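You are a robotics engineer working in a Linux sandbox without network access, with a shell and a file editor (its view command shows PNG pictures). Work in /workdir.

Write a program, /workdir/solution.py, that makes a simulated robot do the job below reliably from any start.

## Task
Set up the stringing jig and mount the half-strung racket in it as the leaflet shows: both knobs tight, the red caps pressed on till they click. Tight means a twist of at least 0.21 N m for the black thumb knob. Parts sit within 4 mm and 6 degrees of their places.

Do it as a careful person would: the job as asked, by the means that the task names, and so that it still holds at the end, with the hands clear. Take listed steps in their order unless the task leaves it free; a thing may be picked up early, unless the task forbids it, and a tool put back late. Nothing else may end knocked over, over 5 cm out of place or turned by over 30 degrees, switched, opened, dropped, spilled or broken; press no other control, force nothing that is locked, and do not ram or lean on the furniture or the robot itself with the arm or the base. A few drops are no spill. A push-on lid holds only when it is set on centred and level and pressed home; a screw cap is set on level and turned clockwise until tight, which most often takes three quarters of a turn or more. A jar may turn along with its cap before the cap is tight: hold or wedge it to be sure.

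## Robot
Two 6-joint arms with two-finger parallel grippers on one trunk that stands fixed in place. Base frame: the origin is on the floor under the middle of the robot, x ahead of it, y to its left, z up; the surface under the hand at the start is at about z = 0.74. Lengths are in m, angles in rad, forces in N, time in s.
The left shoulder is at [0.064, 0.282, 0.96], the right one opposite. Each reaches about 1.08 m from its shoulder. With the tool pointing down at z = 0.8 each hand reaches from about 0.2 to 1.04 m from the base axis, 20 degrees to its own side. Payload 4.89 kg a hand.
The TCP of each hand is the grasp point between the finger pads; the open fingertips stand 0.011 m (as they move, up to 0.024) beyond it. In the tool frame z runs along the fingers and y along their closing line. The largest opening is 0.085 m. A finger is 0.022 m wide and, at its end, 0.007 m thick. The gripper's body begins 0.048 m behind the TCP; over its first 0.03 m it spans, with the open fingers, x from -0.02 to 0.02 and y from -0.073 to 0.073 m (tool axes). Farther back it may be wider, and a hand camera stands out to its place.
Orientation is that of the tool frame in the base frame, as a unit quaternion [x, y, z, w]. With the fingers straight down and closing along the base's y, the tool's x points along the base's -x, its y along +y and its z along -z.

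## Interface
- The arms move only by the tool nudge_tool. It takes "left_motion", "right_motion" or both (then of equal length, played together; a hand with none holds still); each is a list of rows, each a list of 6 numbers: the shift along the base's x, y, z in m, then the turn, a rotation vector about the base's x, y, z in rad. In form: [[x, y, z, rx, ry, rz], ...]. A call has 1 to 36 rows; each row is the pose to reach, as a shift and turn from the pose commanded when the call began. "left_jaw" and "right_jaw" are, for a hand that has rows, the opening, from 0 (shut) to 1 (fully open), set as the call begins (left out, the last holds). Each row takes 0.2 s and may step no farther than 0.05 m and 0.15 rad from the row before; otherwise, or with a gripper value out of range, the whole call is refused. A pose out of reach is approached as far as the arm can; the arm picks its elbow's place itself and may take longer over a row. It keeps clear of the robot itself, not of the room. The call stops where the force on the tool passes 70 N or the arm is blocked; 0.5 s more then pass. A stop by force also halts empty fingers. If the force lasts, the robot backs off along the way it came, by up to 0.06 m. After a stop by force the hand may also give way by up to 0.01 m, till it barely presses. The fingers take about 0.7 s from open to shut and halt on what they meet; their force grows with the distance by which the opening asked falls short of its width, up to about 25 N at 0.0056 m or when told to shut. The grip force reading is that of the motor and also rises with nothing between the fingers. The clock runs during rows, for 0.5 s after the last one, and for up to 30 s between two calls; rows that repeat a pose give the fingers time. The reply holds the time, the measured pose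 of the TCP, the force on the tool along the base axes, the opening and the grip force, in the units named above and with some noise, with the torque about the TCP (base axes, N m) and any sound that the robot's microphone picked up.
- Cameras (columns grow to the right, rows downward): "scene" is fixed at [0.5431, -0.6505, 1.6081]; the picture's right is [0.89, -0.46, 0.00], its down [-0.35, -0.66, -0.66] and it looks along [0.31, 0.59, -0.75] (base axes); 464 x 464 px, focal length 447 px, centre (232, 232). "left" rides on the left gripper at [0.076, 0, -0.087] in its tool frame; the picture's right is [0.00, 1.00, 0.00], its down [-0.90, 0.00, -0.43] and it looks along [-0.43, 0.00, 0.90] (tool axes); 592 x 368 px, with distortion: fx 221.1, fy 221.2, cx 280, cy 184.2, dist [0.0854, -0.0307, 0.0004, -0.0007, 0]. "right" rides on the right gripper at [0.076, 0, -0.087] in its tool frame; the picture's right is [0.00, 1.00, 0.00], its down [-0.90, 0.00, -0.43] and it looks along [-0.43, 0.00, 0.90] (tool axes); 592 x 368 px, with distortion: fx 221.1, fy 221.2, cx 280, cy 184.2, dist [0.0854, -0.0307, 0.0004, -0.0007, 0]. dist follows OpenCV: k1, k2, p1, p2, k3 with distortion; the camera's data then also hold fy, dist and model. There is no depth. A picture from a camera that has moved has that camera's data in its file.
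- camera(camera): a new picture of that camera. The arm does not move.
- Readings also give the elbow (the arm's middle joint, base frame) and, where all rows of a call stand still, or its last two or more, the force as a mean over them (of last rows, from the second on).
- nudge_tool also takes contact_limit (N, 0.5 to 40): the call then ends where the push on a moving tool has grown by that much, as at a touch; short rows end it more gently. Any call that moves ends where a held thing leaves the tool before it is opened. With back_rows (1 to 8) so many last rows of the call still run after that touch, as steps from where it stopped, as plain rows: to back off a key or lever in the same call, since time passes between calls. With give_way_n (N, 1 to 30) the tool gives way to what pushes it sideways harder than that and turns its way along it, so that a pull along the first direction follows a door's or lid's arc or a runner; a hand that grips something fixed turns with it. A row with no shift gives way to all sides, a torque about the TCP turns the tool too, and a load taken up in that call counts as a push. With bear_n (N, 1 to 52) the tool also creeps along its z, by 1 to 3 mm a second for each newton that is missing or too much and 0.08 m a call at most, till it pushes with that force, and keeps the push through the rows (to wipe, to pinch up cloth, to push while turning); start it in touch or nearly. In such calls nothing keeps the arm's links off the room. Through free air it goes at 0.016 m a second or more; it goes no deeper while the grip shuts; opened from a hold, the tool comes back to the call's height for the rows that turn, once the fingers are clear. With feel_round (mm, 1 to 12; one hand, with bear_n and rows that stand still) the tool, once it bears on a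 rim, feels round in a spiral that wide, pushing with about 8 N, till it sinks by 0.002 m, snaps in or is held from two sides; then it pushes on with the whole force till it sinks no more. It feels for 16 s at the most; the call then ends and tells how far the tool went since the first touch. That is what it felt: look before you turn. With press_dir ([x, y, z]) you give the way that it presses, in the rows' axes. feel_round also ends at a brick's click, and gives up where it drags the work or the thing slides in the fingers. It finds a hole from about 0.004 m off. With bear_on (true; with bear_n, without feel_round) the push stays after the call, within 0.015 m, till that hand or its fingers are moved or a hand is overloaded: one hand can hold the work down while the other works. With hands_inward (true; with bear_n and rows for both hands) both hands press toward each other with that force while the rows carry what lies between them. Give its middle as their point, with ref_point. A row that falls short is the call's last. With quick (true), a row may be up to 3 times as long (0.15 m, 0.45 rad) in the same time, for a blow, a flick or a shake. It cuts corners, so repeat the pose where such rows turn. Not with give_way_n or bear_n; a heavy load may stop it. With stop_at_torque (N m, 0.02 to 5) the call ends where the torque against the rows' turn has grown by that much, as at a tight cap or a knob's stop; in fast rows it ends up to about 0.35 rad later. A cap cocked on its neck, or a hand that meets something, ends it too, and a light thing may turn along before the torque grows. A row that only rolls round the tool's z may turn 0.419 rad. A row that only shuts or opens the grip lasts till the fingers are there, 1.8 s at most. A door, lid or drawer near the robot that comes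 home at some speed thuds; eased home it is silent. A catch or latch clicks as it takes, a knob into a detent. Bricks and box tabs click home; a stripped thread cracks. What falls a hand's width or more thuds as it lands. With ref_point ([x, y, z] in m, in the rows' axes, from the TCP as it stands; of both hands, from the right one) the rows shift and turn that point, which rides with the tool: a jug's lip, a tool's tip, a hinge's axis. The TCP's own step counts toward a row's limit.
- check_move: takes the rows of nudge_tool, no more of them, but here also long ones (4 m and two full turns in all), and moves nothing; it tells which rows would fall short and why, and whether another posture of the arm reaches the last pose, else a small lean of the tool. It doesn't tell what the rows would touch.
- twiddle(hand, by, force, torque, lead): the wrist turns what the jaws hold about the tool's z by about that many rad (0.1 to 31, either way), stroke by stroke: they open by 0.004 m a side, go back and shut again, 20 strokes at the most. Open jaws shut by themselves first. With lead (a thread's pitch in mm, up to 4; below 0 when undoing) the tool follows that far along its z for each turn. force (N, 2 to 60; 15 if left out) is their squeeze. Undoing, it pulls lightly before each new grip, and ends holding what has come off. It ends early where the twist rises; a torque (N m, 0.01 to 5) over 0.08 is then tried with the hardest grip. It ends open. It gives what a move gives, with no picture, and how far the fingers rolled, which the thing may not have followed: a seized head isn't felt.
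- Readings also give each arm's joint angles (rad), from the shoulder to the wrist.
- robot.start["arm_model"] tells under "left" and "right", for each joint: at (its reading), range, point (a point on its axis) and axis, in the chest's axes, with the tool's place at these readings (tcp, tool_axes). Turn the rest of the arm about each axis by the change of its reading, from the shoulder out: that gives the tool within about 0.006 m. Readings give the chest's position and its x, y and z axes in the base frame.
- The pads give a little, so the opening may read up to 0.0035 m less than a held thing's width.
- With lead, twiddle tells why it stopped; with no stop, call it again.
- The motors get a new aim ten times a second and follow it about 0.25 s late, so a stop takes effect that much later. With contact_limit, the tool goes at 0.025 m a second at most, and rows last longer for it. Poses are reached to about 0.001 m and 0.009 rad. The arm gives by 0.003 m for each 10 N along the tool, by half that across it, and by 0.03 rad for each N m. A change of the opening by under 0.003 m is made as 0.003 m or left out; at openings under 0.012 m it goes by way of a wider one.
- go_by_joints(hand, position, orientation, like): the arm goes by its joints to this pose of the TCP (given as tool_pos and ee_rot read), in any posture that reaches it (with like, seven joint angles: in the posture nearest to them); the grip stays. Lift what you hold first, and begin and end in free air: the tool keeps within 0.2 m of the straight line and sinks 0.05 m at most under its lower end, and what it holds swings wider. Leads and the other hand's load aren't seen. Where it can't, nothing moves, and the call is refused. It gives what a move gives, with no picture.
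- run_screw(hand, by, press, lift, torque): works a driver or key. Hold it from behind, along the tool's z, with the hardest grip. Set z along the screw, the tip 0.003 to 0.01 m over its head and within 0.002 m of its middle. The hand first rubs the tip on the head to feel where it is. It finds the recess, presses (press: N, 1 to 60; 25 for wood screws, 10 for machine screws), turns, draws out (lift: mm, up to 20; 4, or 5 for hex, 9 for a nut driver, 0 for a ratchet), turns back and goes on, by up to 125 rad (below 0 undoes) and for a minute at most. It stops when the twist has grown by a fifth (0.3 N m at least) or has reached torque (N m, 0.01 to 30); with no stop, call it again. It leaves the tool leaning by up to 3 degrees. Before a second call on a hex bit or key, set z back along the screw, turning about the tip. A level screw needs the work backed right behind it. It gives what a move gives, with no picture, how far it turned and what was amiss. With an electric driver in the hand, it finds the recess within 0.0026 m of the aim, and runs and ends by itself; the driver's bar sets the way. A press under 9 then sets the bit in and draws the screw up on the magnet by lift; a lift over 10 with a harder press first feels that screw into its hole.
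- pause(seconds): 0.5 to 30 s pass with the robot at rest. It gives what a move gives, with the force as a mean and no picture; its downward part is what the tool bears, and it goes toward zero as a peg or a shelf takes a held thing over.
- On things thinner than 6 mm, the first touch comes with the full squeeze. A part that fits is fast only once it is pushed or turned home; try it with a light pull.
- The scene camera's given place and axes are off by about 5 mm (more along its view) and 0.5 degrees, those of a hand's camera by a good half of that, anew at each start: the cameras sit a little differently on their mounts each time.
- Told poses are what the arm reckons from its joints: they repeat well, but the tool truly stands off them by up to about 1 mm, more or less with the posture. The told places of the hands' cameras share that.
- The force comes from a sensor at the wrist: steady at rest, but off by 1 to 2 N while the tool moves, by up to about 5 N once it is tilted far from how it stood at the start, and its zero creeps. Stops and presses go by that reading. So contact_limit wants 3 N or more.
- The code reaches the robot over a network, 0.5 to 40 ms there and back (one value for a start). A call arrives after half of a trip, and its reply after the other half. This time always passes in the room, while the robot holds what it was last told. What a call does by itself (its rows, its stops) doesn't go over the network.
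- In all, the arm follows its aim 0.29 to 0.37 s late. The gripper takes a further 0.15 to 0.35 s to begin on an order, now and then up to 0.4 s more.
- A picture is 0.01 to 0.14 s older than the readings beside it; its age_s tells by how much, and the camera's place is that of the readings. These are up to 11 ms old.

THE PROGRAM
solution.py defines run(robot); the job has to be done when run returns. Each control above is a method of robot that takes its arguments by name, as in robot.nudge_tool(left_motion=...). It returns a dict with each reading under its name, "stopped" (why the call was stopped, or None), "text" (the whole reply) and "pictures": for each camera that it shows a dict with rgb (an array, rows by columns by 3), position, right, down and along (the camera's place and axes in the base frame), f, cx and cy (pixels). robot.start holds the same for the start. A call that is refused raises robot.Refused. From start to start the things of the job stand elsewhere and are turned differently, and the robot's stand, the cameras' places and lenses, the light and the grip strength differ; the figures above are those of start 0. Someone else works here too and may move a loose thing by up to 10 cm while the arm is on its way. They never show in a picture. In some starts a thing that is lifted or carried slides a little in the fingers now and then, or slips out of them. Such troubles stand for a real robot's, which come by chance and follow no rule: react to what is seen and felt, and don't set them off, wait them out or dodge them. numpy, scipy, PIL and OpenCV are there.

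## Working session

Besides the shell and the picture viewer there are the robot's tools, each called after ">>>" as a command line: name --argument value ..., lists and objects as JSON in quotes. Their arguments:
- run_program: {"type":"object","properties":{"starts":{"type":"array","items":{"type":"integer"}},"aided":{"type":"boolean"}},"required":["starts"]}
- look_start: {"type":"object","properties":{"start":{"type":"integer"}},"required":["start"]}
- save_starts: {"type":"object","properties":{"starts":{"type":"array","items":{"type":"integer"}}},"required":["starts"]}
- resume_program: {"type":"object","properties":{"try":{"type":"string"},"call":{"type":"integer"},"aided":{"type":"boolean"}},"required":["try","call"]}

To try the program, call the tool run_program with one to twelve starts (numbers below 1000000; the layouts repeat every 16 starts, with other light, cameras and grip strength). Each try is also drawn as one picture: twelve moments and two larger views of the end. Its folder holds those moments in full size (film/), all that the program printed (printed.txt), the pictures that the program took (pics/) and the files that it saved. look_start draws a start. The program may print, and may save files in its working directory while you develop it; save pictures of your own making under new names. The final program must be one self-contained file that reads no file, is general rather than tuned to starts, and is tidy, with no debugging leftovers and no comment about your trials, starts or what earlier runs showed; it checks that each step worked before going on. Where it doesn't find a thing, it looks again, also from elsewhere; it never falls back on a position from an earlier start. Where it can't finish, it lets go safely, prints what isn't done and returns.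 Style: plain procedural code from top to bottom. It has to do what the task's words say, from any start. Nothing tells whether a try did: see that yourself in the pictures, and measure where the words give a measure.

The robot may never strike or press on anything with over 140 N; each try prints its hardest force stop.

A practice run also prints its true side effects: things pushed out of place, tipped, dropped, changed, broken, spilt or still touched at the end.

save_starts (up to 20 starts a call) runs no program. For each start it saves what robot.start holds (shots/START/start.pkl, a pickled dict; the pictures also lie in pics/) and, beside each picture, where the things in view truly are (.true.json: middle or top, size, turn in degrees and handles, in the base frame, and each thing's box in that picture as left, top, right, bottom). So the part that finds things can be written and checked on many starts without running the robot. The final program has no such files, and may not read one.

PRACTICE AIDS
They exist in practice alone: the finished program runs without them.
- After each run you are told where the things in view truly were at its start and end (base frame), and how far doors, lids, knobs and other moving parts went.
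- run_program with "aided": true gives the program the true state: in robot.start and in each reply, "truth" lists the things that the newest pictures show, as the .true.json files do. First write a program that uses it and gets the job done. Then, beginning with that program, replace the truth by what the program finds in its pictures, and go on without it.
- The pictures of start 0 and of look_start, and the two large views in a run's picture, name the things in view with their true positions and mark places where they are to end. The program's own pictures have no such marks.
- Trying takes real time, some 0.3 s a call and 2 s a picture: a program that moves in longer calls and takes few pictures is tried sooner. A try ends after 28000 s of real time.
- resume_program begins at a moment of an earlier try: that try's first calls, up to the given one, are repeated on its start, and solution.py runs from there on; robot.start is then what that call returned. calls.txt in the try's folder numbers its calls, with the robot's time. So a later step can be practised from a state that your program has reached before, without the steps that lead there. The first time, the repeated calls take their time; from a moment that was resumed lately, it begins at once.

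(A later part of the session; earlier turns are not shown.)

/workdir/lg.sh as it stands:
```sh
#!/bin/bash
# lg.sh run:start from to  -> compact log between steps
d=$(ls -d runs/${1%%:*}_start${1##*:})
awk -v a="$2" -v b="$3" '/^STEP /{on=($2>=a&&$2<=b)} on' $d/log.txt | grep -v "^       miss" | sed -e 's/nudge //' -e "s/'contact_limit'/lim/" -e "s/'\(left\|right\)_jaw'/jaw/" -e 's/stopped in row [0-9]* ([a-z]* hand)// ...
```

```bash
cd /workdir && cat src/f_job.py
```

```text
# ---------------------------------------------------------------- keeping track of the table

# Points to look at, from the middle of the jig, each with the turn of the camera.
JIG_VIEWS = {"right": [(0, -0.1, -70), (-0.03, -0.03, 0), (0, -0.08, 80)],
             "left": [(-0.05, 0.11, 70), (-0.03, 0.05, 0), (-0.01, 0.11, -80)]}
NEAR_VIEWS = {"right": [(0.06, -0.27, 0), (0.05, -0.46, 0), (-0.09, -0.46, 0), (-0.21, -0.42, 0), (-0.21, -0.24, 0),
                        (-0.08, -0.25, 0)],
              "left": [(0, 0.3, 0), (-0.18, 0.12, 0), (-0.18, 0.33, 0)]}
FAR_VIEWS = [(0, 0.5, 0), (0.17, 0.5, 0), (0.17, 0.3, 0)]
ROUND_VIEWS = [(-0.06, -0.06, -40), (0.05, -0.06, 40), (0.05, 0.06, -40), (-0.06, 0.06, 40)]
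SHOWN = 0.36


def survey():
    """Find the jig, the room's limits and all the parts."""
    jig = find_jig([snap(hand) for hand in HANDS])
    for hand in HANDS:
        jig = jig or find_jig(look(hand, SHOULDER[hand] * [0, 0.3, 0] + [0.8, 0, TABLE], 0, 0.3))
    if jig is None:
        return False
    shots = []
    for hand in JIG_VIEWS:
        views = look_round(hand, jig["pos"], JIG_VIEWS[hand])
        if not views:
            return False
        jig = calibrate(find_jig(views) or jig, views)
        THINGS[:] = [jig, find_leaflet(shots + views, jig)]
        shots += views + look_round(hand, jig["pos"], NEAR_VIEWS[hand])
    find_table_ends(shots, jig)
    shots += look_round("left", jig["pos"], FAR_VIEWS)
    find_table_ends(shots, jig)
    THINGS.extend(find_slabs("board", "wood", BOARD, shots) + find_slabs("cloth", "blue", 0.06, shots))
    take_stock(shots)
    if missing():
        hunt()
    return True


def missing():
    counts = {kind: count - len(of_kind(kind)) for kind, (count, *_) in dict(PARTS, racket=[1]).items()}
    return {kind: count for kind, count in counts.items() if count > 0}


def find_on_seat(step, shots):
    """Add the part if it has dropped onto this seat. It counts as loose unless it has slid all the way home."""
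    kind, seat, known = step[0], seat_of(step), hiding(THINGS)
    shots, rim = facing(shots, middle_of(seat)), seat["pos"] + UP * DEPTHS[kind]
    guesses = [make_thing(kind, seat["pos"] + UP * lift, seat["rot"]) for lift in np.arange(0, DEPTHS[kind], 0.005)]
    askew = [yaw(way) @ pitch(tip) @ yaw(-way) @ seat["rot"] for way in range(0, 360, 15) for tip in (8, 16, 24, 32)]
    guesses += scan([make_thing(kind, rim, rot) for rot in askew], shift_grid(0.004, 0.004, 0.002, (-0.008, -0.004, 0)),
                    shots, [], 2)[:3]
    fits = [fit(guess, shots, known, (0.001, 0.001, 0.003, 4, 4, 4)) for guess in guesses]
    best = max((dict(thing, score=likeness(thing, shots, known), square=False) for thing in fits), key=score_of)
    if best["score"] > SURE:
        home = kind not in TIGHT and middle_of(best)[2] < middle_of(seat)[2] + 0.002 and lean(best) < 5
        THINGS.append(seat if home else best)


def take_stock(shots):
    """Add what is missing and can be found in these pictures."""
    step = ROBOT["step"]
    if step and step[0] in PARTS and step[0] in missing() and not is_filled(step):
        find_on_seat(step, shots)
    wanted = missing()
    if wanted.pop("racket", 0):
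        THINGS.extend(filter(None, [find_racket(shots, hiding(THINGS))]))
    THINGS.extend(find_parts(wanted, shots, all_but(*of_kind("awl stand")) if "awl" in wanted else THINGS))
    if not of_kind("awl stand"):
        THINGS.extend([stand_of(awl) for awl in of_kind("awl") if lean(awl) < 12])


def recount(shots):
    """Find all that is loose anew, in case something has shifted and hides what is missing."""
    loose = [thing for kind in [*PARTS, "racket"] for thing in of_kind(kind) if "seat" not in thing]
    forget(*loose)
    take_stock(shots)
    for thing in loose:
        if thing["kind"] in missing() and not overlaps(thing, all_but(*of_kind("awl stand"))):
            THINGS.append(thing)


def hunt(point=None):
    """Look for what is missing: round this point first, where more may have moved, then all over the table."""
    if point is not None:
        shots = look_round(nearer_hand(point), point, ROUND_VIEWS)
        forget(*gone_near(point, shots))
        take_stock(shots)
    if missing():
        centre = of_kind("jig")[0]["pos"] + np.random.uniform(-0.03, 0.03, 3)
        shots = [shot for hand in HANDS for shot in look_round(
            hand, centre, JIG_VIEWS[hand] + NEAR_VIEWS[hand] + FAR_VIEWS * (hand == "left"))]
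        take_stock(shots)
        if missing():
            recount(shots)


def refit(thing, shots, known):
    """The thing as these pictures show it, near where it was."""
    if thing["kind"] == "racket":
        return fit(thing, shots, hiding(known), RACKET_PLAY, thing["rot"])
    seen = settle(thing, shots, known)
    if thing.get("square"):
        same = scored(fit(thing, shots, hiding_for(thing, known), FLAT_PLAY), shots, known)
        return same if same["score"] > 0.75 * seen["score"] else seen
    return seen


def sighting(thing, shots, known):
    """1 if the pictures show the thing at its pose, -1 if they show that place without it, 0 if they cannot tell."""
    score, views = edge_likeness(thing, shots, hiding_for(thing, known))
    return int(views > 0.35) if score > SHOWN else -int(views > 0.6)


def look_for(thing, shots, latest):
    """The thing, fitted at its pose or a little beside it, and its sighting in the latest pictures."""
    known = all_but(thing)
    seen = refit(thing, shots, known)
    if sighting(seen, latest, known) < 0:
        seen = refit(scan([thing], shift_grid(0.005, 0.005, 0.001), latest, hiding(known), 2)[0], shots, known)
    return seen, sighting(seen, latest, known)


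def gone_near(point, shots, *left_out):
    """The loose parts round the point that are no longer where they were."""
    near = [thing for thing in all_but(*left_out) if thing["kind"] in PARTS and "seat" not in thing
            and np.linalg.norm(middle_of(thing) - point) < 0.17]
    return [thing for thing in near
            if sighting(thing, shots, all_but(thing)) < 0 and look_for(thing, shots, shots)[1] < 0]


def track(thing, shots):
    """Bring the thing's pose up to date. If it or a part near it has gone, look for that and give False.
    What such a search has found at the same spot again is not doubted a second time."""
    middle, (seen, verdict) = middle_of(thing), look_for(thing, shots, shots[-1:])
    if verdict > 0:
        thing.update(seen)
    gone = [other for other in ([thing] if verdict < 0 else gone_near(middle, shots[-1:], thing))
            if not any(np.linalg.norm(middle_of(other) - spot) < 0.006 for spot in ROBOT["doubted"])]
    if gone:
        ROBOT["doubted"] += [middle_of(other) for other in gone]
        forget(*gone)
        hunt(middle_of(gone[0]))
    return not gone


# ---------------------------------------------------------------- taking a part

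def pick(plan):
    """Look at the part afresh and grip it. False if things are not as planned."""
    hand, thing, grip, way = plan["hand"], plan["thing"], plan["grip"], plan["start"]
    width = grips_for(thing["kind"])["width"][grip]
    pos, rot = tool_for(thing, grip, way)
    spin = np.degrees(np.arctan2(-rot[1, 0], -rot[0, 0]))
    shots = [] if thing.get("square") else look(hand, middle_of(thing), spin - 80 * np.sign(spin), 0.15)
    thing["failed"] = thing.get("failed", []) + [rot]
    if not travel(hand, pos, rot, **jaw(hand, width + 2 * GAP)):
        return False
    maps = height_maps(all_but(thing))
    planned = way_cost(thing, hand, grip, way, maps)
    for _ in range(2):
        shots.append(snap(hand))
        if (not track(thing, shots) or way_cost(thing, hand, grip, way, maps) > max(2 * planned, 1)
                or np.linalg.norm(rotation_vector(tool_for(thing, grip, way)[1] @ rot.T)) > 0.6):
            thing["failed"].pop()
            return False
        pos, rot = tool_for(thing, grip, way)
        above = pos + way_out(rot) * max(0.03, highest(thing) + 0.036 - pos[2])
        if not follow(hand, [(np.r_[above[:2], max(above[2], tool_height(hand))], rot), (above, rot)], 0.03, 1):
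            return False
    follow(hand, [(pos, rot)], 0.005, contact_limit=5)
    if np.linalg.norm(tool(hand)[0] - pos) > 0.0025:
        return False
    stand_still(hand, 4, **jaw(hand, 0))
    if not -0.0045 < opening(hand) - width < 0.002:
        stand_still(hand, 4, **jaw(hand, max(opening(hand), width) + 2 * GAP))
        return False
    forget(thing)
    note_held(hand, dict(thing, width=width, pads=UP * grips_for(thing["kind"])["height"][grip]))
    HELD[hand]["pos"][1] -= to_base(HELD[hand], HELD[hand]["pads"])[1]
    return True


def drag(plan):
    """Draw a part along under the shut fingertips, and look where it has ended up."""
    hand, pos, rot, shift = plan["hand"], plan["pos"], plan["rot"], plan["shift"]
    if travel(hand, pos, rot, **jaw(hand, 0)) and follow(hand, [(pos + 0.012 * UP, rot)], 0.02):
        if not lower(hand, pos[2] - 0.008, 3, 0.002):
            rows = np.outer(ramp(np.arange(36), 3, 33), np.r_[shift, 0, 0, 0])
            call("nudge_tool", bear_n=5, press_dir=[0, 0, -1], **{hand + "_motion": rows.tolist()})
    rise(hand)
    forget(plan["thing"])
    hunt(middle_of(plan["thing"]) + shift)


def holds(hand):
    return opening(hand) > 0.6 * HELD[hand]["width"]


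def check_load(hand, shot):
    """See how far the part has slid down between the fingers. Gives it as it is now."""
    pos, rot = tool(hand)
    thing = carried(hand, pos, rot)
    axes = np.column_stack([unit(np.cross(rot[:, 1], UP)), rot[:, 1], way_out(rot)])
    slides, play = (0, 0.005, 0.01), (0.0003, 0.0003, 0.004, 0.5, 1, 0.5)
    if thing["kind"] == "racket":
        slides, play = (0,), (0.001, 0.0003, 0.001, 0.5, 2, 0.3)
    best = dict(thing, score=0)
    for slide in slides:
        guess = dict(thing, pos=thing["pos"] - slide * axes[:, 2])
        seen = fit(guess, [shot], [], play, axes, (7, 5, 3, 2, 1.5), to_base(thing, thing["pads"]))
        seen["score"] = edge_likeness(seen, [shot], [])[0] * (0.9 if slide else 1)
        best = max(best, seen, key=score_of)
    note_held(hand, best)
    return best


def let_go(hand):
    stand_still(hand, 4, **jaw(hand, max(opening(hand) + GAP, HELD[hand]["width"] + 2 * GAP)))
    HELD[hand] = None
    rise(hand)


# ---------------------------------------------------------------- setting a part in its place

# The leaflet's steps: each part's kind and where its foot belongs on the jig.
STEPS = [*[("end post", *rod, PLATE) for rod in RODS[::-1]],
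         *[("side post", *pin, PLATE) for pin in SIDE_PINS],
         ("shaft rest", *REST_PIN, PLATE),
         *[("clamp", *bracket, PLATE) for bracket in BRACKETS],
         ("racket", 0, 0, STRINGS),
         *[("disc", *rod, 0.081) for rod in RODS],
         *[("knob", *rod, 0.0925) for rod in RODS],
         *[("cap", *pin, 0.081) for pin in SIDE_PINS],
         ("awl", *AWL_HOLDER, 0.02),
         ("spool", *SPOOL_PIN, PLATE)]
# How far each kind goes down from its first touch with its pin, rod or bracket, and how much of that is not free.
DEPTHS = {"end post": 0.089, "side post": 0.02, "shaft rest": 0.02, "clamp": 0.006, "racket": 0.029, "disc": 0.024,
          "knob": 0.0115, "cap": 0.014, "awl": 0.046, "spool": 0.032}
TIGHT = {"knob": 0.005, "cap": 0.003}
KNOB_TORQUE = 0.3


def seat_of(step):
    jig = of_kind("jig")[0]
    rot = jig["rot"] @ (yaw(90) @ pitch(90) if step[0] == "racket" else LEVEL)
    return dict(make_thing(step[0], to_base(jig, np.array(step[1:])), rot), seat=step, screwed=step[0] == "knob")


def check_jig(shots, loads, play):
    """Bring the pose of the jig up to date, and of all that is seated on it. play is how far it may have moved."""
    jig = of_kind("jig")[0]
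    known = hiding(all_but(jig)) + loads
    guesses = [dict(jig, rot=yaw(angle) @ jig["rot"]) for angle in np.linspace(-600, 600, 7) * play]
    guess = scan(guesses, shift_grid(3 * play, 3 * play, play / 3), shots, known, 2 + (play > 0.005))[0]
    same, other = (fit(start, shots, known, (play, play, 0, 0, 0, 150 * play), reaches=(5, 4, 3, 2, 1.5, 1.5))
                   for start in (jig, guess))
    jig.update(other if likeness(other, shots, known) > 1.12 * likeness(same, shots, known) else same)
    for thing in THINGS:
        if "seat" in thing:
            thing.update(seat_of(thing["seat"]))


def tool_at(hand, goal, rot):
    """The pose of the tool, turned nearly like rot, that puts the held thing on the goal."""
    held = HELD[hand]
    rot = Rotation.align_vectors(goal["rot"][:, 2], rot @ held["rot"][:, 2])[0].as_matrix() @ rot
    if goal["kind"] in ("clamp", "racket"):
        x, y, _ = rot @ held["rot"][:, 0] @ goal["rot"]
        rot = turn(-np.arctan(y / x) * goal["rot"][:, 2]) @ rot
    return goal["pos"] - rot @ held["pos"], rot


def hover(hand, goal, rot):
    """Bring the part just over its goal, aiming by two pictures. Gives the tool's place with the part at the goal."""
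    depth = DEPTHS[goal["kind"]] if "seat" in goal else 0
    if not carry(hand, *tool_at(hand, goal, rot)):
        return None
    for play in (0.002, 0.0007):
        shot = snap(hand)
        load = check_load(hand, shot)
        if "seat" in goal:
            check_jig([shot], [load], play)
            goal.update(seat_of(goal["seat"]))
        pos, rot = tool_at(hand, goal, rot)
        level = max(tool_height(hand), pos[2] + depth + 0.008)
        if not follow(hand, [(np.r_[pos[:2], level], rot), (pos + UP * (depth + 0.008), rot)], 0.02) or not holds(hand):
            return None
    return pos


def hop_in(hand, rim):
    """Tap round about with the tip of the awl till it passes the rim. Rubbing would swing it in the fingers."""
    (x, y, _), rot = tool(hand)
    across = unit(rot[:2, 1])
    taps = sorted(((0.0016 * (i + j % 2 / 2), 0.0014 * j) for i in range(-3, 4) for j in range(-2, 3)),
                  key=lambda tap: np.hypot(tap[0], 1.7 * tap[1]))
    for forward, sideways in taps[1:22]:
        spot = [x, y] + forward * across[::-1] * [1, -1] + sideways * across
        top = tool_height(hand) + 0.004
        follow(hand, [(np.r_[tool(hand)[0][:2], top], rot), (np.r_[spot, top], rot)], 0.002, 1)
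        if lower(hand, rim - 0.006, 3, 0.0015) or not holds(hand):
            return


def sink(hand, kind, level, reach):
    """Lower the part as far as it goes freely, feeling for the way in where it bears. Tells whether it is down."""
    rim, level = level + DEPTHS[kind], level + TIGHT.get(kind, 0)
    slack = min(0.005, (rim - level) / 2)
    free = lower(hand, rim - 0.005, 3 if kind == "awl" else 4, 0.0015)
    for attempt in range(3):
        if free or attempt == 0 and kind != "awl":
            lower(hand, level - 0.004, 6, 0.003)
        before = tool_height(hand)
        if before < level + slack or attempt == 2 or not holds(hand):
            break
        if kind == "awl":
            hop_in(hand, rim)
        else:
            stand_still(hand, 3, bear_n=9, feel_round=reach, press_dir=[0, 0, -1])
        free = tool_height(hand) > level + slack / 2
        if tool_height(hand) > before - 0.001:
            break
    return holds(hand) and tool_height(hand) < level + slack


def press_home(hand, clicks):
    """Press the held cap down, harder each time, till one more click has been heard than this many."""
    for force in (14, 19, 25, 32):
        if ROBOT["clicks"] == clicks and holds(hand):
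            stand_still(hand, 5, bear_n=force, press_dir=[0, 0, -1])
    return ROBOT["clicks"] > clicks


def tighten(hand):
    """Screw the held knob down till it stands the torque."""
    return any("torque asked for" in (call("twiddle", hand=hand, by=20, force=20, torque=KNOB_TORQUE, lead=1.0) or "")
               for _ in range(6))


def insert(hand, goal, rot):
    """Put the held part in its seat, aiming anew if it does not go in."""
    kind, clicks = goal["kind"], ROBOT["clicks"]
    for reach in (3, 5, 6):
        pos = hover(hand, goal, rot) if holds(hand) else None
        if pos is not None and sink(hand, kind, pos[2], reach):
            if kind == "knob":
                goal["loose"] = not tighten(hand)
            if kind != "cap" or press_home(hand, clicks):
                return True
    return False


def set_down(hand, goal, rot):
    for _ in range(2):
        pos = hover(hand, goal, rot) if holds(hand) else None
        if pos is not None:
            lower(hand, pos[2] - 0.006, 3, 0.002)
            return holds(hand)
    return False


def is_seated(thing, shots):
    known = all_but(thing)
    return any(sighting(fit(thing, [shot], hiding(known), (0.001, 0.001, 0.001, 1, 1, 1)), [shot], known) > 0
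               for shot in shots)


def confirm(thing, shots):
    """See that a part is in its seat. If it shows up elsewhere instead, it counts as loose again."""
    thing["unseen"] = False
    if is_seated(thing, shots):
        return
    shots = look_round(nearer_hand(thing["pos"]), thing["pos"], ROUND_VIEWS)
    check_jig(shots, [], 0.008)
    if is_seated(thing, shots):
        return
    forget(thing)
    before = list(THINGS)
    take_stock(shots)
    hunt()
    found = [other for other in all_but(*before) if other["kind"] == thing["kind"]]
    if not found or np.linalg.norm(middle_of(found[0]) - middle_of(thing)) < 0.004:
        THINGS[:] = all_but(*found) + [dict(thing, unseen=not found)]


def confirm_racket(racket):
    """Measure how the head lies between the posts. If it is off or rides on one, the racket counts as loose again."""
    shots, known = look_round(nearer_hand(racket["pos"]), racket["pos"], ROUND_VIEWS), all_but(racket)
    if len(shots) < 2:
        racket["unseen"] = True
        return
    check_jig(shots, [], 0.002)
    seen = fit(racket, shots, hiding(known), (0.01, 0.01, 0.01, 3, 3, 3), reaches=(8, 6, 4, 3, 2, 2))
    off = to_base(seen, racket["shape"]["frame"]) - to_base(racket, racket["shape"]["frame"])
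    if sighting(seen, shots, known) < 0:
        confirm(racket, shots)
    elif max(np.linalg.norm(off.mean(0)[:2]), off[:, 2].max() - 0.002) > 0.0027 + 0.0006 * ROBOT["reseats"]:
        ROBOT["reseats"] += 1
        THINGS[:] = known + [make_thing("racket", seen["pos"], seen["rot"])]


def put_back(hand, pos, rot):
    """Take the held part back to where the tool took it up."""
    if not any(holds(hand) and carry(hand, pos, rot) for _ in range(2)):
        return False
    lower(hand, pos[2] - 0.002, 3)
    return holds(hand)


def deliver(plan):
    """Take the held part to its goal and let go. Put it back if it will not go in; look for it if it falls."""
    hand, goal, taken_at = plan["hand"], plan["goal"], tool(plan["hand"])
    if not (insert if "seat" in goal else set_down)(hand, goal, tool_for(goal, plan["grip"], plan["end"])[1]):
        goal = plan["thing"] if put_back(hand, *taken_at) else None
    if goal is None and holds(hand):
        lower(hand, TABLE, 4)
    point = tool(hand)[0]
    let_go(hand)
    if goal is None:
        hunt(point)
        return
    THINGS.append(goal)
    if goal["kind"] == "racket" and "seat" in goal:
        confirm_racket(goal)
    elif "seat" in goal:
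        confirm(goal, [snap(hand)])
    else:
        goal["square"] = goal.get("square", True)
        track(goal, [snap(hand)])


# ---------------------------------------------------------------- the job

def is_filled(step):
    return any(thing.get("seat") == step for thing in THINGS)


def is_done(step):
    return any(thing.get("seat") == step and not thing.get("loose") for thing in THINGS)


def loose_parts(kind):
    """The parts of this kind that are still to be set. One that has fallen onto the jig goes before the others."""
    loose = [thing for thing in of_kind(kind) if "seat" not in thing]
    return [thing for thing in loose if floor_at(middle_of(thing), THINGS) > TABLE] or loose


def do_step(step):
    ROBOT["step"] = step
    for _ in range(14):
        if is_filled(step):
            break
        loose = loose_parts(step[0])
        plan = plan_step(loose, seat_of(step), THINGS) if loose else dict(cost=np.inf)
        if plan["cost"] < np.inf:
            if pick(plan):
                deliver(plan)
            continue
        ROBOT["searches"] += 1
        if ROBOT["searches"] > 6:
            break
        plan = plan_drag(loose[0], THINGS) if loose and step[0] in PARTS else None
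        if plan:
            drag(plan)
        else:
            forget(*loose)
            hunt(middle_of(loose[0]) if loose else None)
    return is_done(step)


def check_all():
    centre = of_kind("jig")[0]["pos"]
    shots = look_round("left", centre, JIG_VIEWS["left"][1:])
    for thing in list(THINGS):
        if thing["kind"] in ("cap", "knob", "awl", "spool"):
            confirm(thing, shots)


def run(robot):
    ROBOT.update(controls=robot, reply=robot.start, step=None, clicks=0, searches=0, reseats=0, doubted=[])
    HELD.update(left=None, right=None)
    THINGS.clear()
    if survey() and all(do_step(step) for step in STEPS):
        check_all()
        all(do_step(step) for step in STEPS)
    for hand in HANDS:
        go_home(hand)
    undone = [step[0] for step in STEPS if not is_done(step)]
    unseen = [thing["kind"] for thing in THINGS if thing.get("unseen")]
    print("Not done: " + ", ".join(undone) if undone else "Done: every part is in its place.")
    if unseen:
        print("Felt to be in place, but not confirmed by sight: " + ", ".join(unseen))
```

```bash
cd /workdir && cat src/b_vision.py && cat off.py
```

```text
# ---------------------------------------------------------------- pictures

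# Hue range (degrees, of log red/green against log blue/green) and range of saturation.
HUES = {"blue": (88, 150, 0.2, 9), "purple": (45, 85, 0.3, 9), "red": (-28, 15, 0.5, 9),
        "green": (-168, -98, 0.15, 9), "brass": (-92, -63, 0.45, 9), "yellow": (-88, -66, 0.9, 9),
        "orange": (-66, -35, 0.9, 9), "wood": (-65, -35, 0.2, 0.85)}
GREYS = ("metal", "white", "black")

# How each hand camera really sits on its mount: a shift and a turn, in the camera's axes.
MOUNT = {"left": np.zeros(6), "right": np.zeros(6)}
# The tint that each hand camera gives to the bare table.
CAST = {"left": np.zeros(2), "right": np.zeros(2)}


def ramp(values, start, end):
    return np.clip((values - start) / (end - start), 0, 1)


def make_shot(hand, picture, tool_pos, tool_rot, width):
    """A picture without lens distortion, and the mask of what the fingers leave free."""
    lens = np.array([[picture["f"], 0, picture["cx"]], [0, picture.get("fy", picture["f"]), picture["cy"]], [0, 0, 1]])
    size = picture["rgb"].shape[1::-1]
    maps = cv2.initUndistortRectifyMap(lens, np.array(picture.get("dist", [0] * 5), float), None, lens, size,
                                       cv2.CV_32FC1)
    image = cv2.remap(picture["rgb"].astype(np.float32), *maps, cv2.INTER_CUBIC, borderMode=cv2.BORDER_REPLICATE)
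    axes = Rotation.from_matrix(np.column_stack([picture[key] for key in ("right", "down", "along")])).as_matrix()
    shot = dict(hand=hand, lens=lens, pos=np.array(picture["position"]), axes=axes,
                image=cv2.GaussianBlur(np.maximum(image, 0), (0, 0), 0.5))
    free = (maps[0] > 2) & (maps[0] < size[0] - 3) & (maps[1] > 2) & (maps[1] < size[1] - 3)
    fingers = make_thing("fingers", tool_pos, tool_rot, make_shape(finger_solids(width), 1))
    free &= ~ndimage.binary_dilation(covered(shot, [fingers]), iterations=3)
    free[[0, -1]] = free[:, [0, -1]] = False
    shot["free"] = free
    return shot


def viewpoint(shot):
    mount = MOUNT[shot["hand"]]
    return shot["pos"] + shot["axes"] @ mount[:3], shot["axes"] @ turn(mount[3:])


def to_rays(shot, points):
    eye, axes = viewpoint(shot)
    return (points - eye) @ axes @ shot["lens"].T


def project(shot, points):
    rays = to_rays(shot, points)
    return np.clip(rays[..., :2] / np.maximum(rays[..., 2:], 0.001), -5000, 5000)


def sample(image, pixels):
    flat = pixels.astype(np.float32).reshape(len(pixels), -1, 2)
    values = cv2.remap(image.astype(np.float32, copy=False), flat[..., 0], flat[..., 1], cv2.INTER_LINEAR)
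    return values.reshape(pixels.shape[:-1] + image.shape[2:])


def pixel_index(shot, pixels):
    rows, columns = shot["free"].shape
    return (np.clip(pixels[..., 1] + 0.5, 0, rows - 1).astype(np.int32) * columns
            + np.clip(pixels[..., 0] + 0.5, 0, columns - 1).astype(np.int32))


def in_view(shot, points):
    return shot["free"].ravel()[pixel_index(shot, project(shot, points))]


def shows(shot, point):
    return in_view(shot, point) and np.linalg.norm(shot["pos"] - point) < 0.42


def covered(shot, things):
    """Mask of the pixels that these things take up, but for the floors on which a part may lie."""
    mask = np.zeros(shot["image"].shape[:2], np.uint8)
    for thing in things:
        for corners in itertools.compress(thing["shape"]["corners"], thing["shape"]["colours"] != "floor"):
            pixels = project(shot, to_base(thing, corners))
            cv2.fillConvexPoly(mask, cv2.convexHull(np.round(pixels).astype(np.int32)), 1)
    return mask > 0


def tint_map(shot):
    logs = np.log(cv2.GaussianBlur(shot["image"], (0, 0), 0.6) + 6)
    return logs[..., [0, 2]] - logs[..., [1]] - CAST[shot["hand"]], logs.mean(2)


def colour_map(shot, name):
    """How well each pixel suits the named colour, from 0 to 1."""
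    if "colours" not in shot:
        tint, light = tint_map(shot)
        hue, strength = np.degrees(np.arctan2(tint[..., 1], tint[..., 0])), np.linalg.norm(tint, axis=2)
        maps = {key: ramp(hue, first - 3, first + 3) * ramp(hue, last + 3, last - 3)
                * ramp(strength, 0.7 * least, 1.2 * least) * (strength < most)
                for key, (first, last, least, most) in HUES.items()}
        maps["hole"] = ramp(cv2.medianBlur(light, 3) - cv2.dilate(light, np.ones((13, 13))), -0.1, -0.4)
        around = ndimage.median_filter(np.where(shot["free"], light, np.median(light[shot["free"]]))[::8, ::8], 13)
        light -= cv2.resize(around, light.shape[::-1])
        maps["black"] = ramp(strength, 0.4, 0.25) * ramp(light, -0.1, -0.3)
        maps["white"] = ramp(strength, 0.3, 0.2) * ramp(light, -0.05, 0.12)
        maps["metal"] = ramp(strength, 0.65, 0.45) * (1 - maps["blue"]) * (1 - maps["green"])
        shot["colours"] = {key: (255 * value).astype(np.uint8) for key, value in maps.items()}
    return shot["colours"][name] / np.float32(255)


def edge_maps(shot):
    """How strong an edge each pixel is, from 0 to 1, for eight directions of its normal."""
    if "edges" not in shot:
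        image = cv2.GaussianBlur(shot["image"], (0, 0), 0.6)
        down, right = np.gradient(image, axis=(0, 1))
        slopes = np.array([np.linalg.norm(right * np.cos(a) + down * np.sin(a), axis=2)
                           for a in np.arange(8) * np.pi / 8], np.float32)
        slopes = (slopes - np.roll(slopes, 4, axis=0)) / (image.mean(2) + 40)
        shot["edges"] = (255 * np.sqrt(ramp(slopes, 0.012, 0.1))).astype(np.uint8)
    return shot["edges"] / np.float32(255)


def outline(thing, eye):
    """Points on the edges of a thing that can be seen from the eye, and the steps along these edges."""
    shape, eye = thing["shape"], to_own(thing, eye)
    lines = [(shape["points"], shape["steps"])]
    for low, high in zip(shape["low"][shape["round"]], shape["high"][shape["round"]]):
        (x, y, _), radius = (low + high) / 2, (high[0] - low[0]) / 2
        away = np.hypot(eye[0] - x, eye[1] - y)
        if away > radius and high[2] - low[2] > 0.002:
            for angle in np.arctan2(eye[1] - y, eye[0] - x) + np.arccos(radius / away) * np.array([-1, 1]):
                flank = (x + radius * np.cos(angle), y + radius * np.sin(angle))
                lines.append(spaced((*flank, low[2]), (*flank, high[2]), shape["gap"]))
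    points, steps = np.vstack([line[0] for line in lines]), np.vstack([line[1] for line in lines])
    seen = first_hits(shape, eye, points - eye, 0.0002)[0] > 1
    points, steps = points[seen], steps[seen]
    if "frame" in shape:
        along = (np.roll(shape["frame"], -1, 0) - np.roll(shape["frame"], 1, 0)) / 2
        side = unit(np.cross(along, shape["frame"] - eye)) * [0.005, 0.003, 0.003]
        points = np.vstack([points, shape["frame"] + side, shape["frame"] - side])
        steps = np.vstack([steps, along, along])
    return to_base(thing, points), steps @ thing["rot"].T


def patches(thing, eye):
    """Points all over the thing as the eye sees it and round about it, with the colour of each ("" off it)."""
    shape, eye = thing["shape"], to_own(thing, eye)
    across = np.linalg.svd([shape["middle"] - eye])[2][1:]
    ticks = np.linspace(-1, 1, 25) * (shape["radius"] + 0.004)
    rays = shape["middle"] - eye + np.stack(np.meshgrid(ticks, ticks), -1).reshape(-1, 2) @ across
    depth, solid = first_hits(shape, eye, rays)
    on = np.isfinite(depth)
    beside = ndimage.binary_dilation(on.reshape(25, 25), iterations=2).ravel()
    points = eye + rays * np.where(on, depth - 0.005, 1)[:, None]
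    return to_base(thing, points[beside]), np.where(on, shape["colours"][solid], "")[beside]


def unhidden(shot, points, others):
    """Which points are in the picture with neither the fingers nor other things before them."""
    eye = viewpoint(shot)[0]
    seen = in_view(shot, points)
    rays = unit(points - eye)
    for other in others:
        close = seen & (np.linalg.norm(np.cross(rays, middle_of(other) - eye), axis=1) < other["shape"]["radius"])
        if close.any():
            seen[close] = first_hits(other["shape"], to_own(other, eye), (points[close] - eye) @ other["rot"],
                                     0.0002)[0] > 0.99
    return seen


def match_edges(thing, shot, others, reach):
    """Pair the thing's edges with the picture's. Gives the points, how each moves its edge (pixels per
    metre), how far the picture's edge lies off (pixels), how clear that is, and the length it stands for."""
    eye, axes = viewpoint(shot)
    points, steps = outline(thing, eye)
    seen = unhidden(shot, points, others)
    points, steps = points[seen], steps[seen]
    if not len(points):
        return points, points, np.zeros(0), np.zeros(0), np.zeros(0)
    pixels = project(shot, points)
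    along = project(shot, points + steps / 2) - project(shot, points - steps / 2) + 1e-9
    length, along = np.linalg.norm(along, axis=1), unit(along)
    normal = along[:, ::-1] * [-1, 1]
    ticks = np.arange(-reach - 1, reach + 1.01, 0.5)
    strips = sample(shot["image"], pixels[:, None, None] + ticks[:, None, None] * normal[:, None, None]
                    + np.array([[-1], [0], [1]]) * along[:, None, None])
    profile = strips.mean(2)
    slope = np.linalg.norm(profile[:, 2:] - profile[:, :-2], axis=2)
    skew = np.linalg.norm(strips[:, 1:-1, 2] - strips[:, 1:-1, 0], axis=2) / 2
    clear = np.maximum((slope - skew) / (profile[:, 1:-1].mean(2) + 40), 0)[:, 1:-1]
    clear *= (slope[:, 1:-1] >= slope[:, :-2]) & (slope[:, 1:-1] > slope[:, 2:])
    rows, best = np.arange(len(points)), np.argmax(np.sqrt(clear) * np.exp(-0.8 * (ticks[2:-2] / reach) ** 2), 1)
    before, peak, after = (slope[rows, best + k] for k in range(3))
    offset = ticks[best + 2] + np.clip(0.25 * (before - after) / np.minimum(before - 2 * peak + after, -1e-6), -1, 1)
    pull = np.column_stack([normal, -(normal * pixels).sum(1)]) @ shot["lens"] @ axes.T / to_rays(shot, points)[:, 2:]
    return points, pull, offset, ramp(clear[rows, best], 0.01, 0.07), np.minimum(length, 4) / 4


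def robust_step(jacobian, offset, weight, stiffness, drift, scale):
    """One least-squares step that gives little heed to edges far off; a spring holds the unknowns back."""
    step = np.zeros(len(drift))
    for _ in range(6):
        heed = weight / (1 + ((offset - jacobian @ step) / scale) ** 2) ** 2
        step = np.linalg.solve(jacobian.T @ (jacobian * heed[:, None]) + stiffness,
                               jacobian.T @ (heed * offset) - stiffness @ drift)
    return step


def fit(thing, shots, others, play, axes=LEVEL, reaches=(4, 3, 2, 1.5, 1.5), pivot=None):
    """The thing, moved onto its edges in the pictures. play is how far it may be off: three shifts (m)
    and three turns about the pivot (degrees), along the axes."""
    thing = dict(thing)
    pivot = thing["shape"]["middle"] if pivot is None else to_own(thing, pivot)
    frame = np.kron(np.eye(2), axes)
    stiffness = frame @ np.diag(np.maximum(np.r_[play[:3], np.radians(play[3:])], 1e-6) ** -2) @ frame.T
    drift = np.zeros(6)
    for reach in reaches if shots else ():
        centre = to_base(thing, pivot)
        matches = [match_edges(thing, shot, others, reach) for shot in shots]
        points, pull, offset, clear, length = (np.concatenate(column) for column in zip(*matches))
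        jacobian = np.hstack([pull, np.cross(points - centre, pull)])
        step = robust_step(jacobian, offset, clear ** 2 * length, stiffness, drift, reach / 3)
        drift += step
        thing["rot"] = turn(step[3:]) @ thing["rot"]
        thing["pos"] = centre + step[:3] - thing["rot"] @ pivot
    return thing


def edge_likeness(thing, shots, others):
    """How well the pictures bear out the thing's edges (0 to 1), and how many whole views that rests on."""
    hits, total, views = 0.0, 1e-6, 0.0
    for shot in shots:
        _, _, offset, clear, length = match_edges(thing, shot, others, 2)
        hits += (clear * length * np.exp(-(offset / 1.1) ** 2)).sum()
        total += length.sum()
        views += len(offset) / max(1, len(outline(thing, viewpoint(shot)[0])[0]))
    return hits / total, views


def colour_likeness(thing, shots, others):
    """How well the pictures bear out a loose part's colours (0 to 1), and how much of its colour lies beside it."""
    on, off = [], []
    for shot in shots:
        points, colours = patches(thing, viewpoint(shot)[0])
        seen = unhidden(shot, points, others)
        index, colours = pixel_index(shot, project(shot, points[seen])), colours[seen]
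        for name in set(colours) - {"any", "hole"}:
            suits = colour_map(shot, name or PARTS[thing["kind"]][1]).ravel()
            (on if name else off).extend(suits[index[colours == name]])
    return np.mean(on or [0]), 0 if thing["kind"] == "end post" else np.mean(off or [0])


def likeness(thing, shots, others):
    """From 0 to 1, how well the pictures bear out the thing at its pose: its edges and a loose part's colours."""
    score, views = edge_likeness(thing, shots, others)
    if thing["kind"] not in PARTS:
        return score
    colours, spill = colour_likeness(thing, shots, others)
    heed = 0.7 if PARTS[thing["kind"]][1] in GREYS else 0.45
    return score * colours ** heed * (1 - 0.5 * spill) * min(1, 0.4 + 0.4 * views)


def scan(guesses, shifts, shots, known, blur):
    """Try each guess at each shift. Gives them at their best shifts, the best first. Known things are left out."""
    kind = guesses[0]["kind"]
    scores, views = np.zeros((len(guesses), len(shifts))), np.ones((len(guesses), 1))
    for shot in shots:
        eye = viewpoint(shot)[0]
        free = shot["free"] & ~ndimage.binary_erosion(covered(shot, known))
        edges = [(cv2.dilate(layer, np.ones((blur, blur))) - 0.3) * free for layer in edge_maps(shot)]
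        tints = {name: (colour_map(shot, name) - 0.5) * free
                 for name in set(guesses[0]["shape"]["colours"]) - {"any"} if kind in PARTS}
        moves = to_rays(shot, eye + shifts).T.astype(np.float32, order="C")[:, None]

        def total(layer, rays, weights):
            if not len(rays):
                return 0
            x, y, z = rays.T.astype(np.float32)[..., None] + moves
            z = np.maximum(z, 0.001)
            return weights.astype(np.float32) @ cv2.remap(layer, x / z, y / z, cv2.INTER_NEAREST)

        for guess, score, count in zip(guesses, scores, views):
            if kind in PARTS and not shows(shot, middle_of(guess)):
                continue
            count += 1
            points, steps = outline(guess, eye)
            along, rays = project(shot, points + steps) - project(shot, points), to_rays(shot, points)
            normal = np.round(np.arctan2(along[:, 0], -along[:, 1]) * 8 / np.pi) % 8
            length = np.clip(np.linalg.norm(along, axis=1), 0.01, 4)
            for k in range(8):
                score += total(edges[k], rays[normal == k], length[normal == k] / length.sum())
            if tints:
                points, colours = patches(guess, eye)
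                rays, off = to_rays(shot, points), colours == ""
                weights = np.where(off, -0.3 / off.sum(), 0.6 / (~off).sum())
                for name, layer in tints.items():
                    chosen = (colours == name) | off & (name == PARTS[kind][1] != "metal")
                    score += total(layer, rays[chosen], weights[chosen])
    order = np.argsort(-(scores / views).max(1))
    return [dict(guesses[k], pos=guesses[k]["pos"] + shifts[scores[k].argmax()]) for k in order]


def shift_grid(reach_x, reach_y, step, heights=(0.0,)):
    xs, ys = (np.arange(-round(reach / step), round(reach / step) + 1) * step for reach in (reach_x, reach_y))
    return np.stack(np.meshgrid(xs, ys, heights), -1).reshape(-1, 3)


GRID = np.stack(np.meshgrid(np.arange(0.54, 1.16, 0.004), np.arange(-0.7, 0.84, 0.004), indexing="ij"), -1)


def top_view(shots, layers, height, known=()):
    """The mean of one layer per picture, laid out on GRID at this height, and how many pictures see each cell."""
    points = np.dstack([GRID, np.full(GRID.shape[:2], height)])
    total, count = np.zeros(GRID.shape[:2]), np.zeros(GRID.shape[:2])
    for shot, layer in zip(shots, layers):
        pixels, eye = project(shot, points), viewpoint(shot)[0]
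        steep = ramp(-unit(points - eye)[..., 2], 0.45, 0.7)
        seen = sample(shot["free"] & ~covered(shot, known), pixels) * steep
        total += sample(layer, pixels) * seen
        count += seen
    return total / np.maximum(count, 0.5), count
import os;os.environ['OPENBLAS_NUM_THREADS']='1'
import pickle,sys,time,glob
exec(''.join(open('src/%s.py'%n).read() for n in('a_model','b_vision','c_find','d_plan','e_move','f_job')))
np.set_printoptions(precision=4,suppress=True,linewidth=170)
NAMES={'cap':'red','spool':'purple','awl':'yellow','side post':'blue side','shaft rest':'green','clamp':'brass','disc':'white','knob':'black','end post':'silver','racket':'half','jig':'stringing'}
def restore(s):
    fat = lambda t: t and dict(t, shape=t.get('shape') or SHAPES[t['kind']])
    THINGS[:] = [fat(t) for t in s['things']]
    HELD.update({h: fat(t) for h, t in s['held'].items()})
    MOUNT.update(s['mount']); CAST.update(s['cast']); ROOM.update(s['room'])
def rd(run,n): 
    return glob.glob('runs/%s_start%s'%tuple(run.split(':')))[0]
def shot(run,n,state=True):
    d=pickle.load(open(rd(run,n)+'/s%04d.pkl'%n,'rb'))
    if state: restore(d['state'])
    s=make_shot(*d['args']);s.update(truth=d['truth'],name=n,tool=d['args'][2:4],width=d['args'][4],state=d['state'])
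    return s
def snaps(run): return [int(f[-8:-4]) for f in sorted(glob.glob(rd(run,0)+'/s????.pkl'))]
def draw(s,things,sc=2,gamma=0.8):
    im=cv2.resize(np.clip(255*(s['image'][:,:,::-1]/255)**gamma*np.where(s['free'],1,0.8)[...,None],0,255).astype(np.uint8),None,fx=sc,fy=sc,interpolation=cv2.INTER_CUBIC)
    for t in things:
        P,_=outline(t,viewpoint(s)[0]);P=P[unhidden(s,P,[o for o in things if o is not t])]
        for u,v in project(s,P): cv2.circle(im,(int((u+.5)*sc),int((v+.5)*sc)),1 if sc>3 else 0,(0,255,0),-1)
    return im
def crop(s,point,things=(),half=40,sc=5,gamma=0.7):
    im=draw(s,things,sc,gamma);u,v=(project(s,np.array(point,float))*sc).astype(int);h=half*sc
    im=cv2.copyMakeBorder(im,h,h,h,h,0);u=np.clip(u,0,im.shape[1]-2*h);v=np.clip(v,0,im.shape[0]-2*h)
    im=im[v:v+2*h,u:u+2*h].copy();cv2.putText(im,str(s['name']),(3,14),0,0.5,(255,255,0));return im
def tile(ims,cols,out='v/a.png'):
    h=max(i.shape[0] for i in ims);w=max(i.shape[1] for i in ims)
    M=np.zeros((h*((len(ims)+cols-1)//cols),w*cols,3),np.uint8)
    for k,i in enumerate(ims):M[k//cols*h:k//cols*h+i.shape[0],k%cols*w:k%cols*w+i.shape[1]]=i
    cv2.imwrite(out,M)
def true(s,kind,near):
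    c=[x for x in s['truth'] or [] if x['name'].startswith(NAMES[kind])]
    x=min(c,key=lambda x:np.linalg.norm(x['centre']-np.array(near))) if c else None
    return x if x and np.linalg.norm(x['centre']-np.array(near))<0.03 else None
def loadof(s):
    h=s['hand'];p,R=s['tool'];return carried(h,p,R)
```

```bash
cd /workdir && ./lg.sh 022:120 5 5 w | cut -c1-220 | head -150
```

```text
cut: invalid byte/character position ‘w’
Try 'cut --help' for more information.
```

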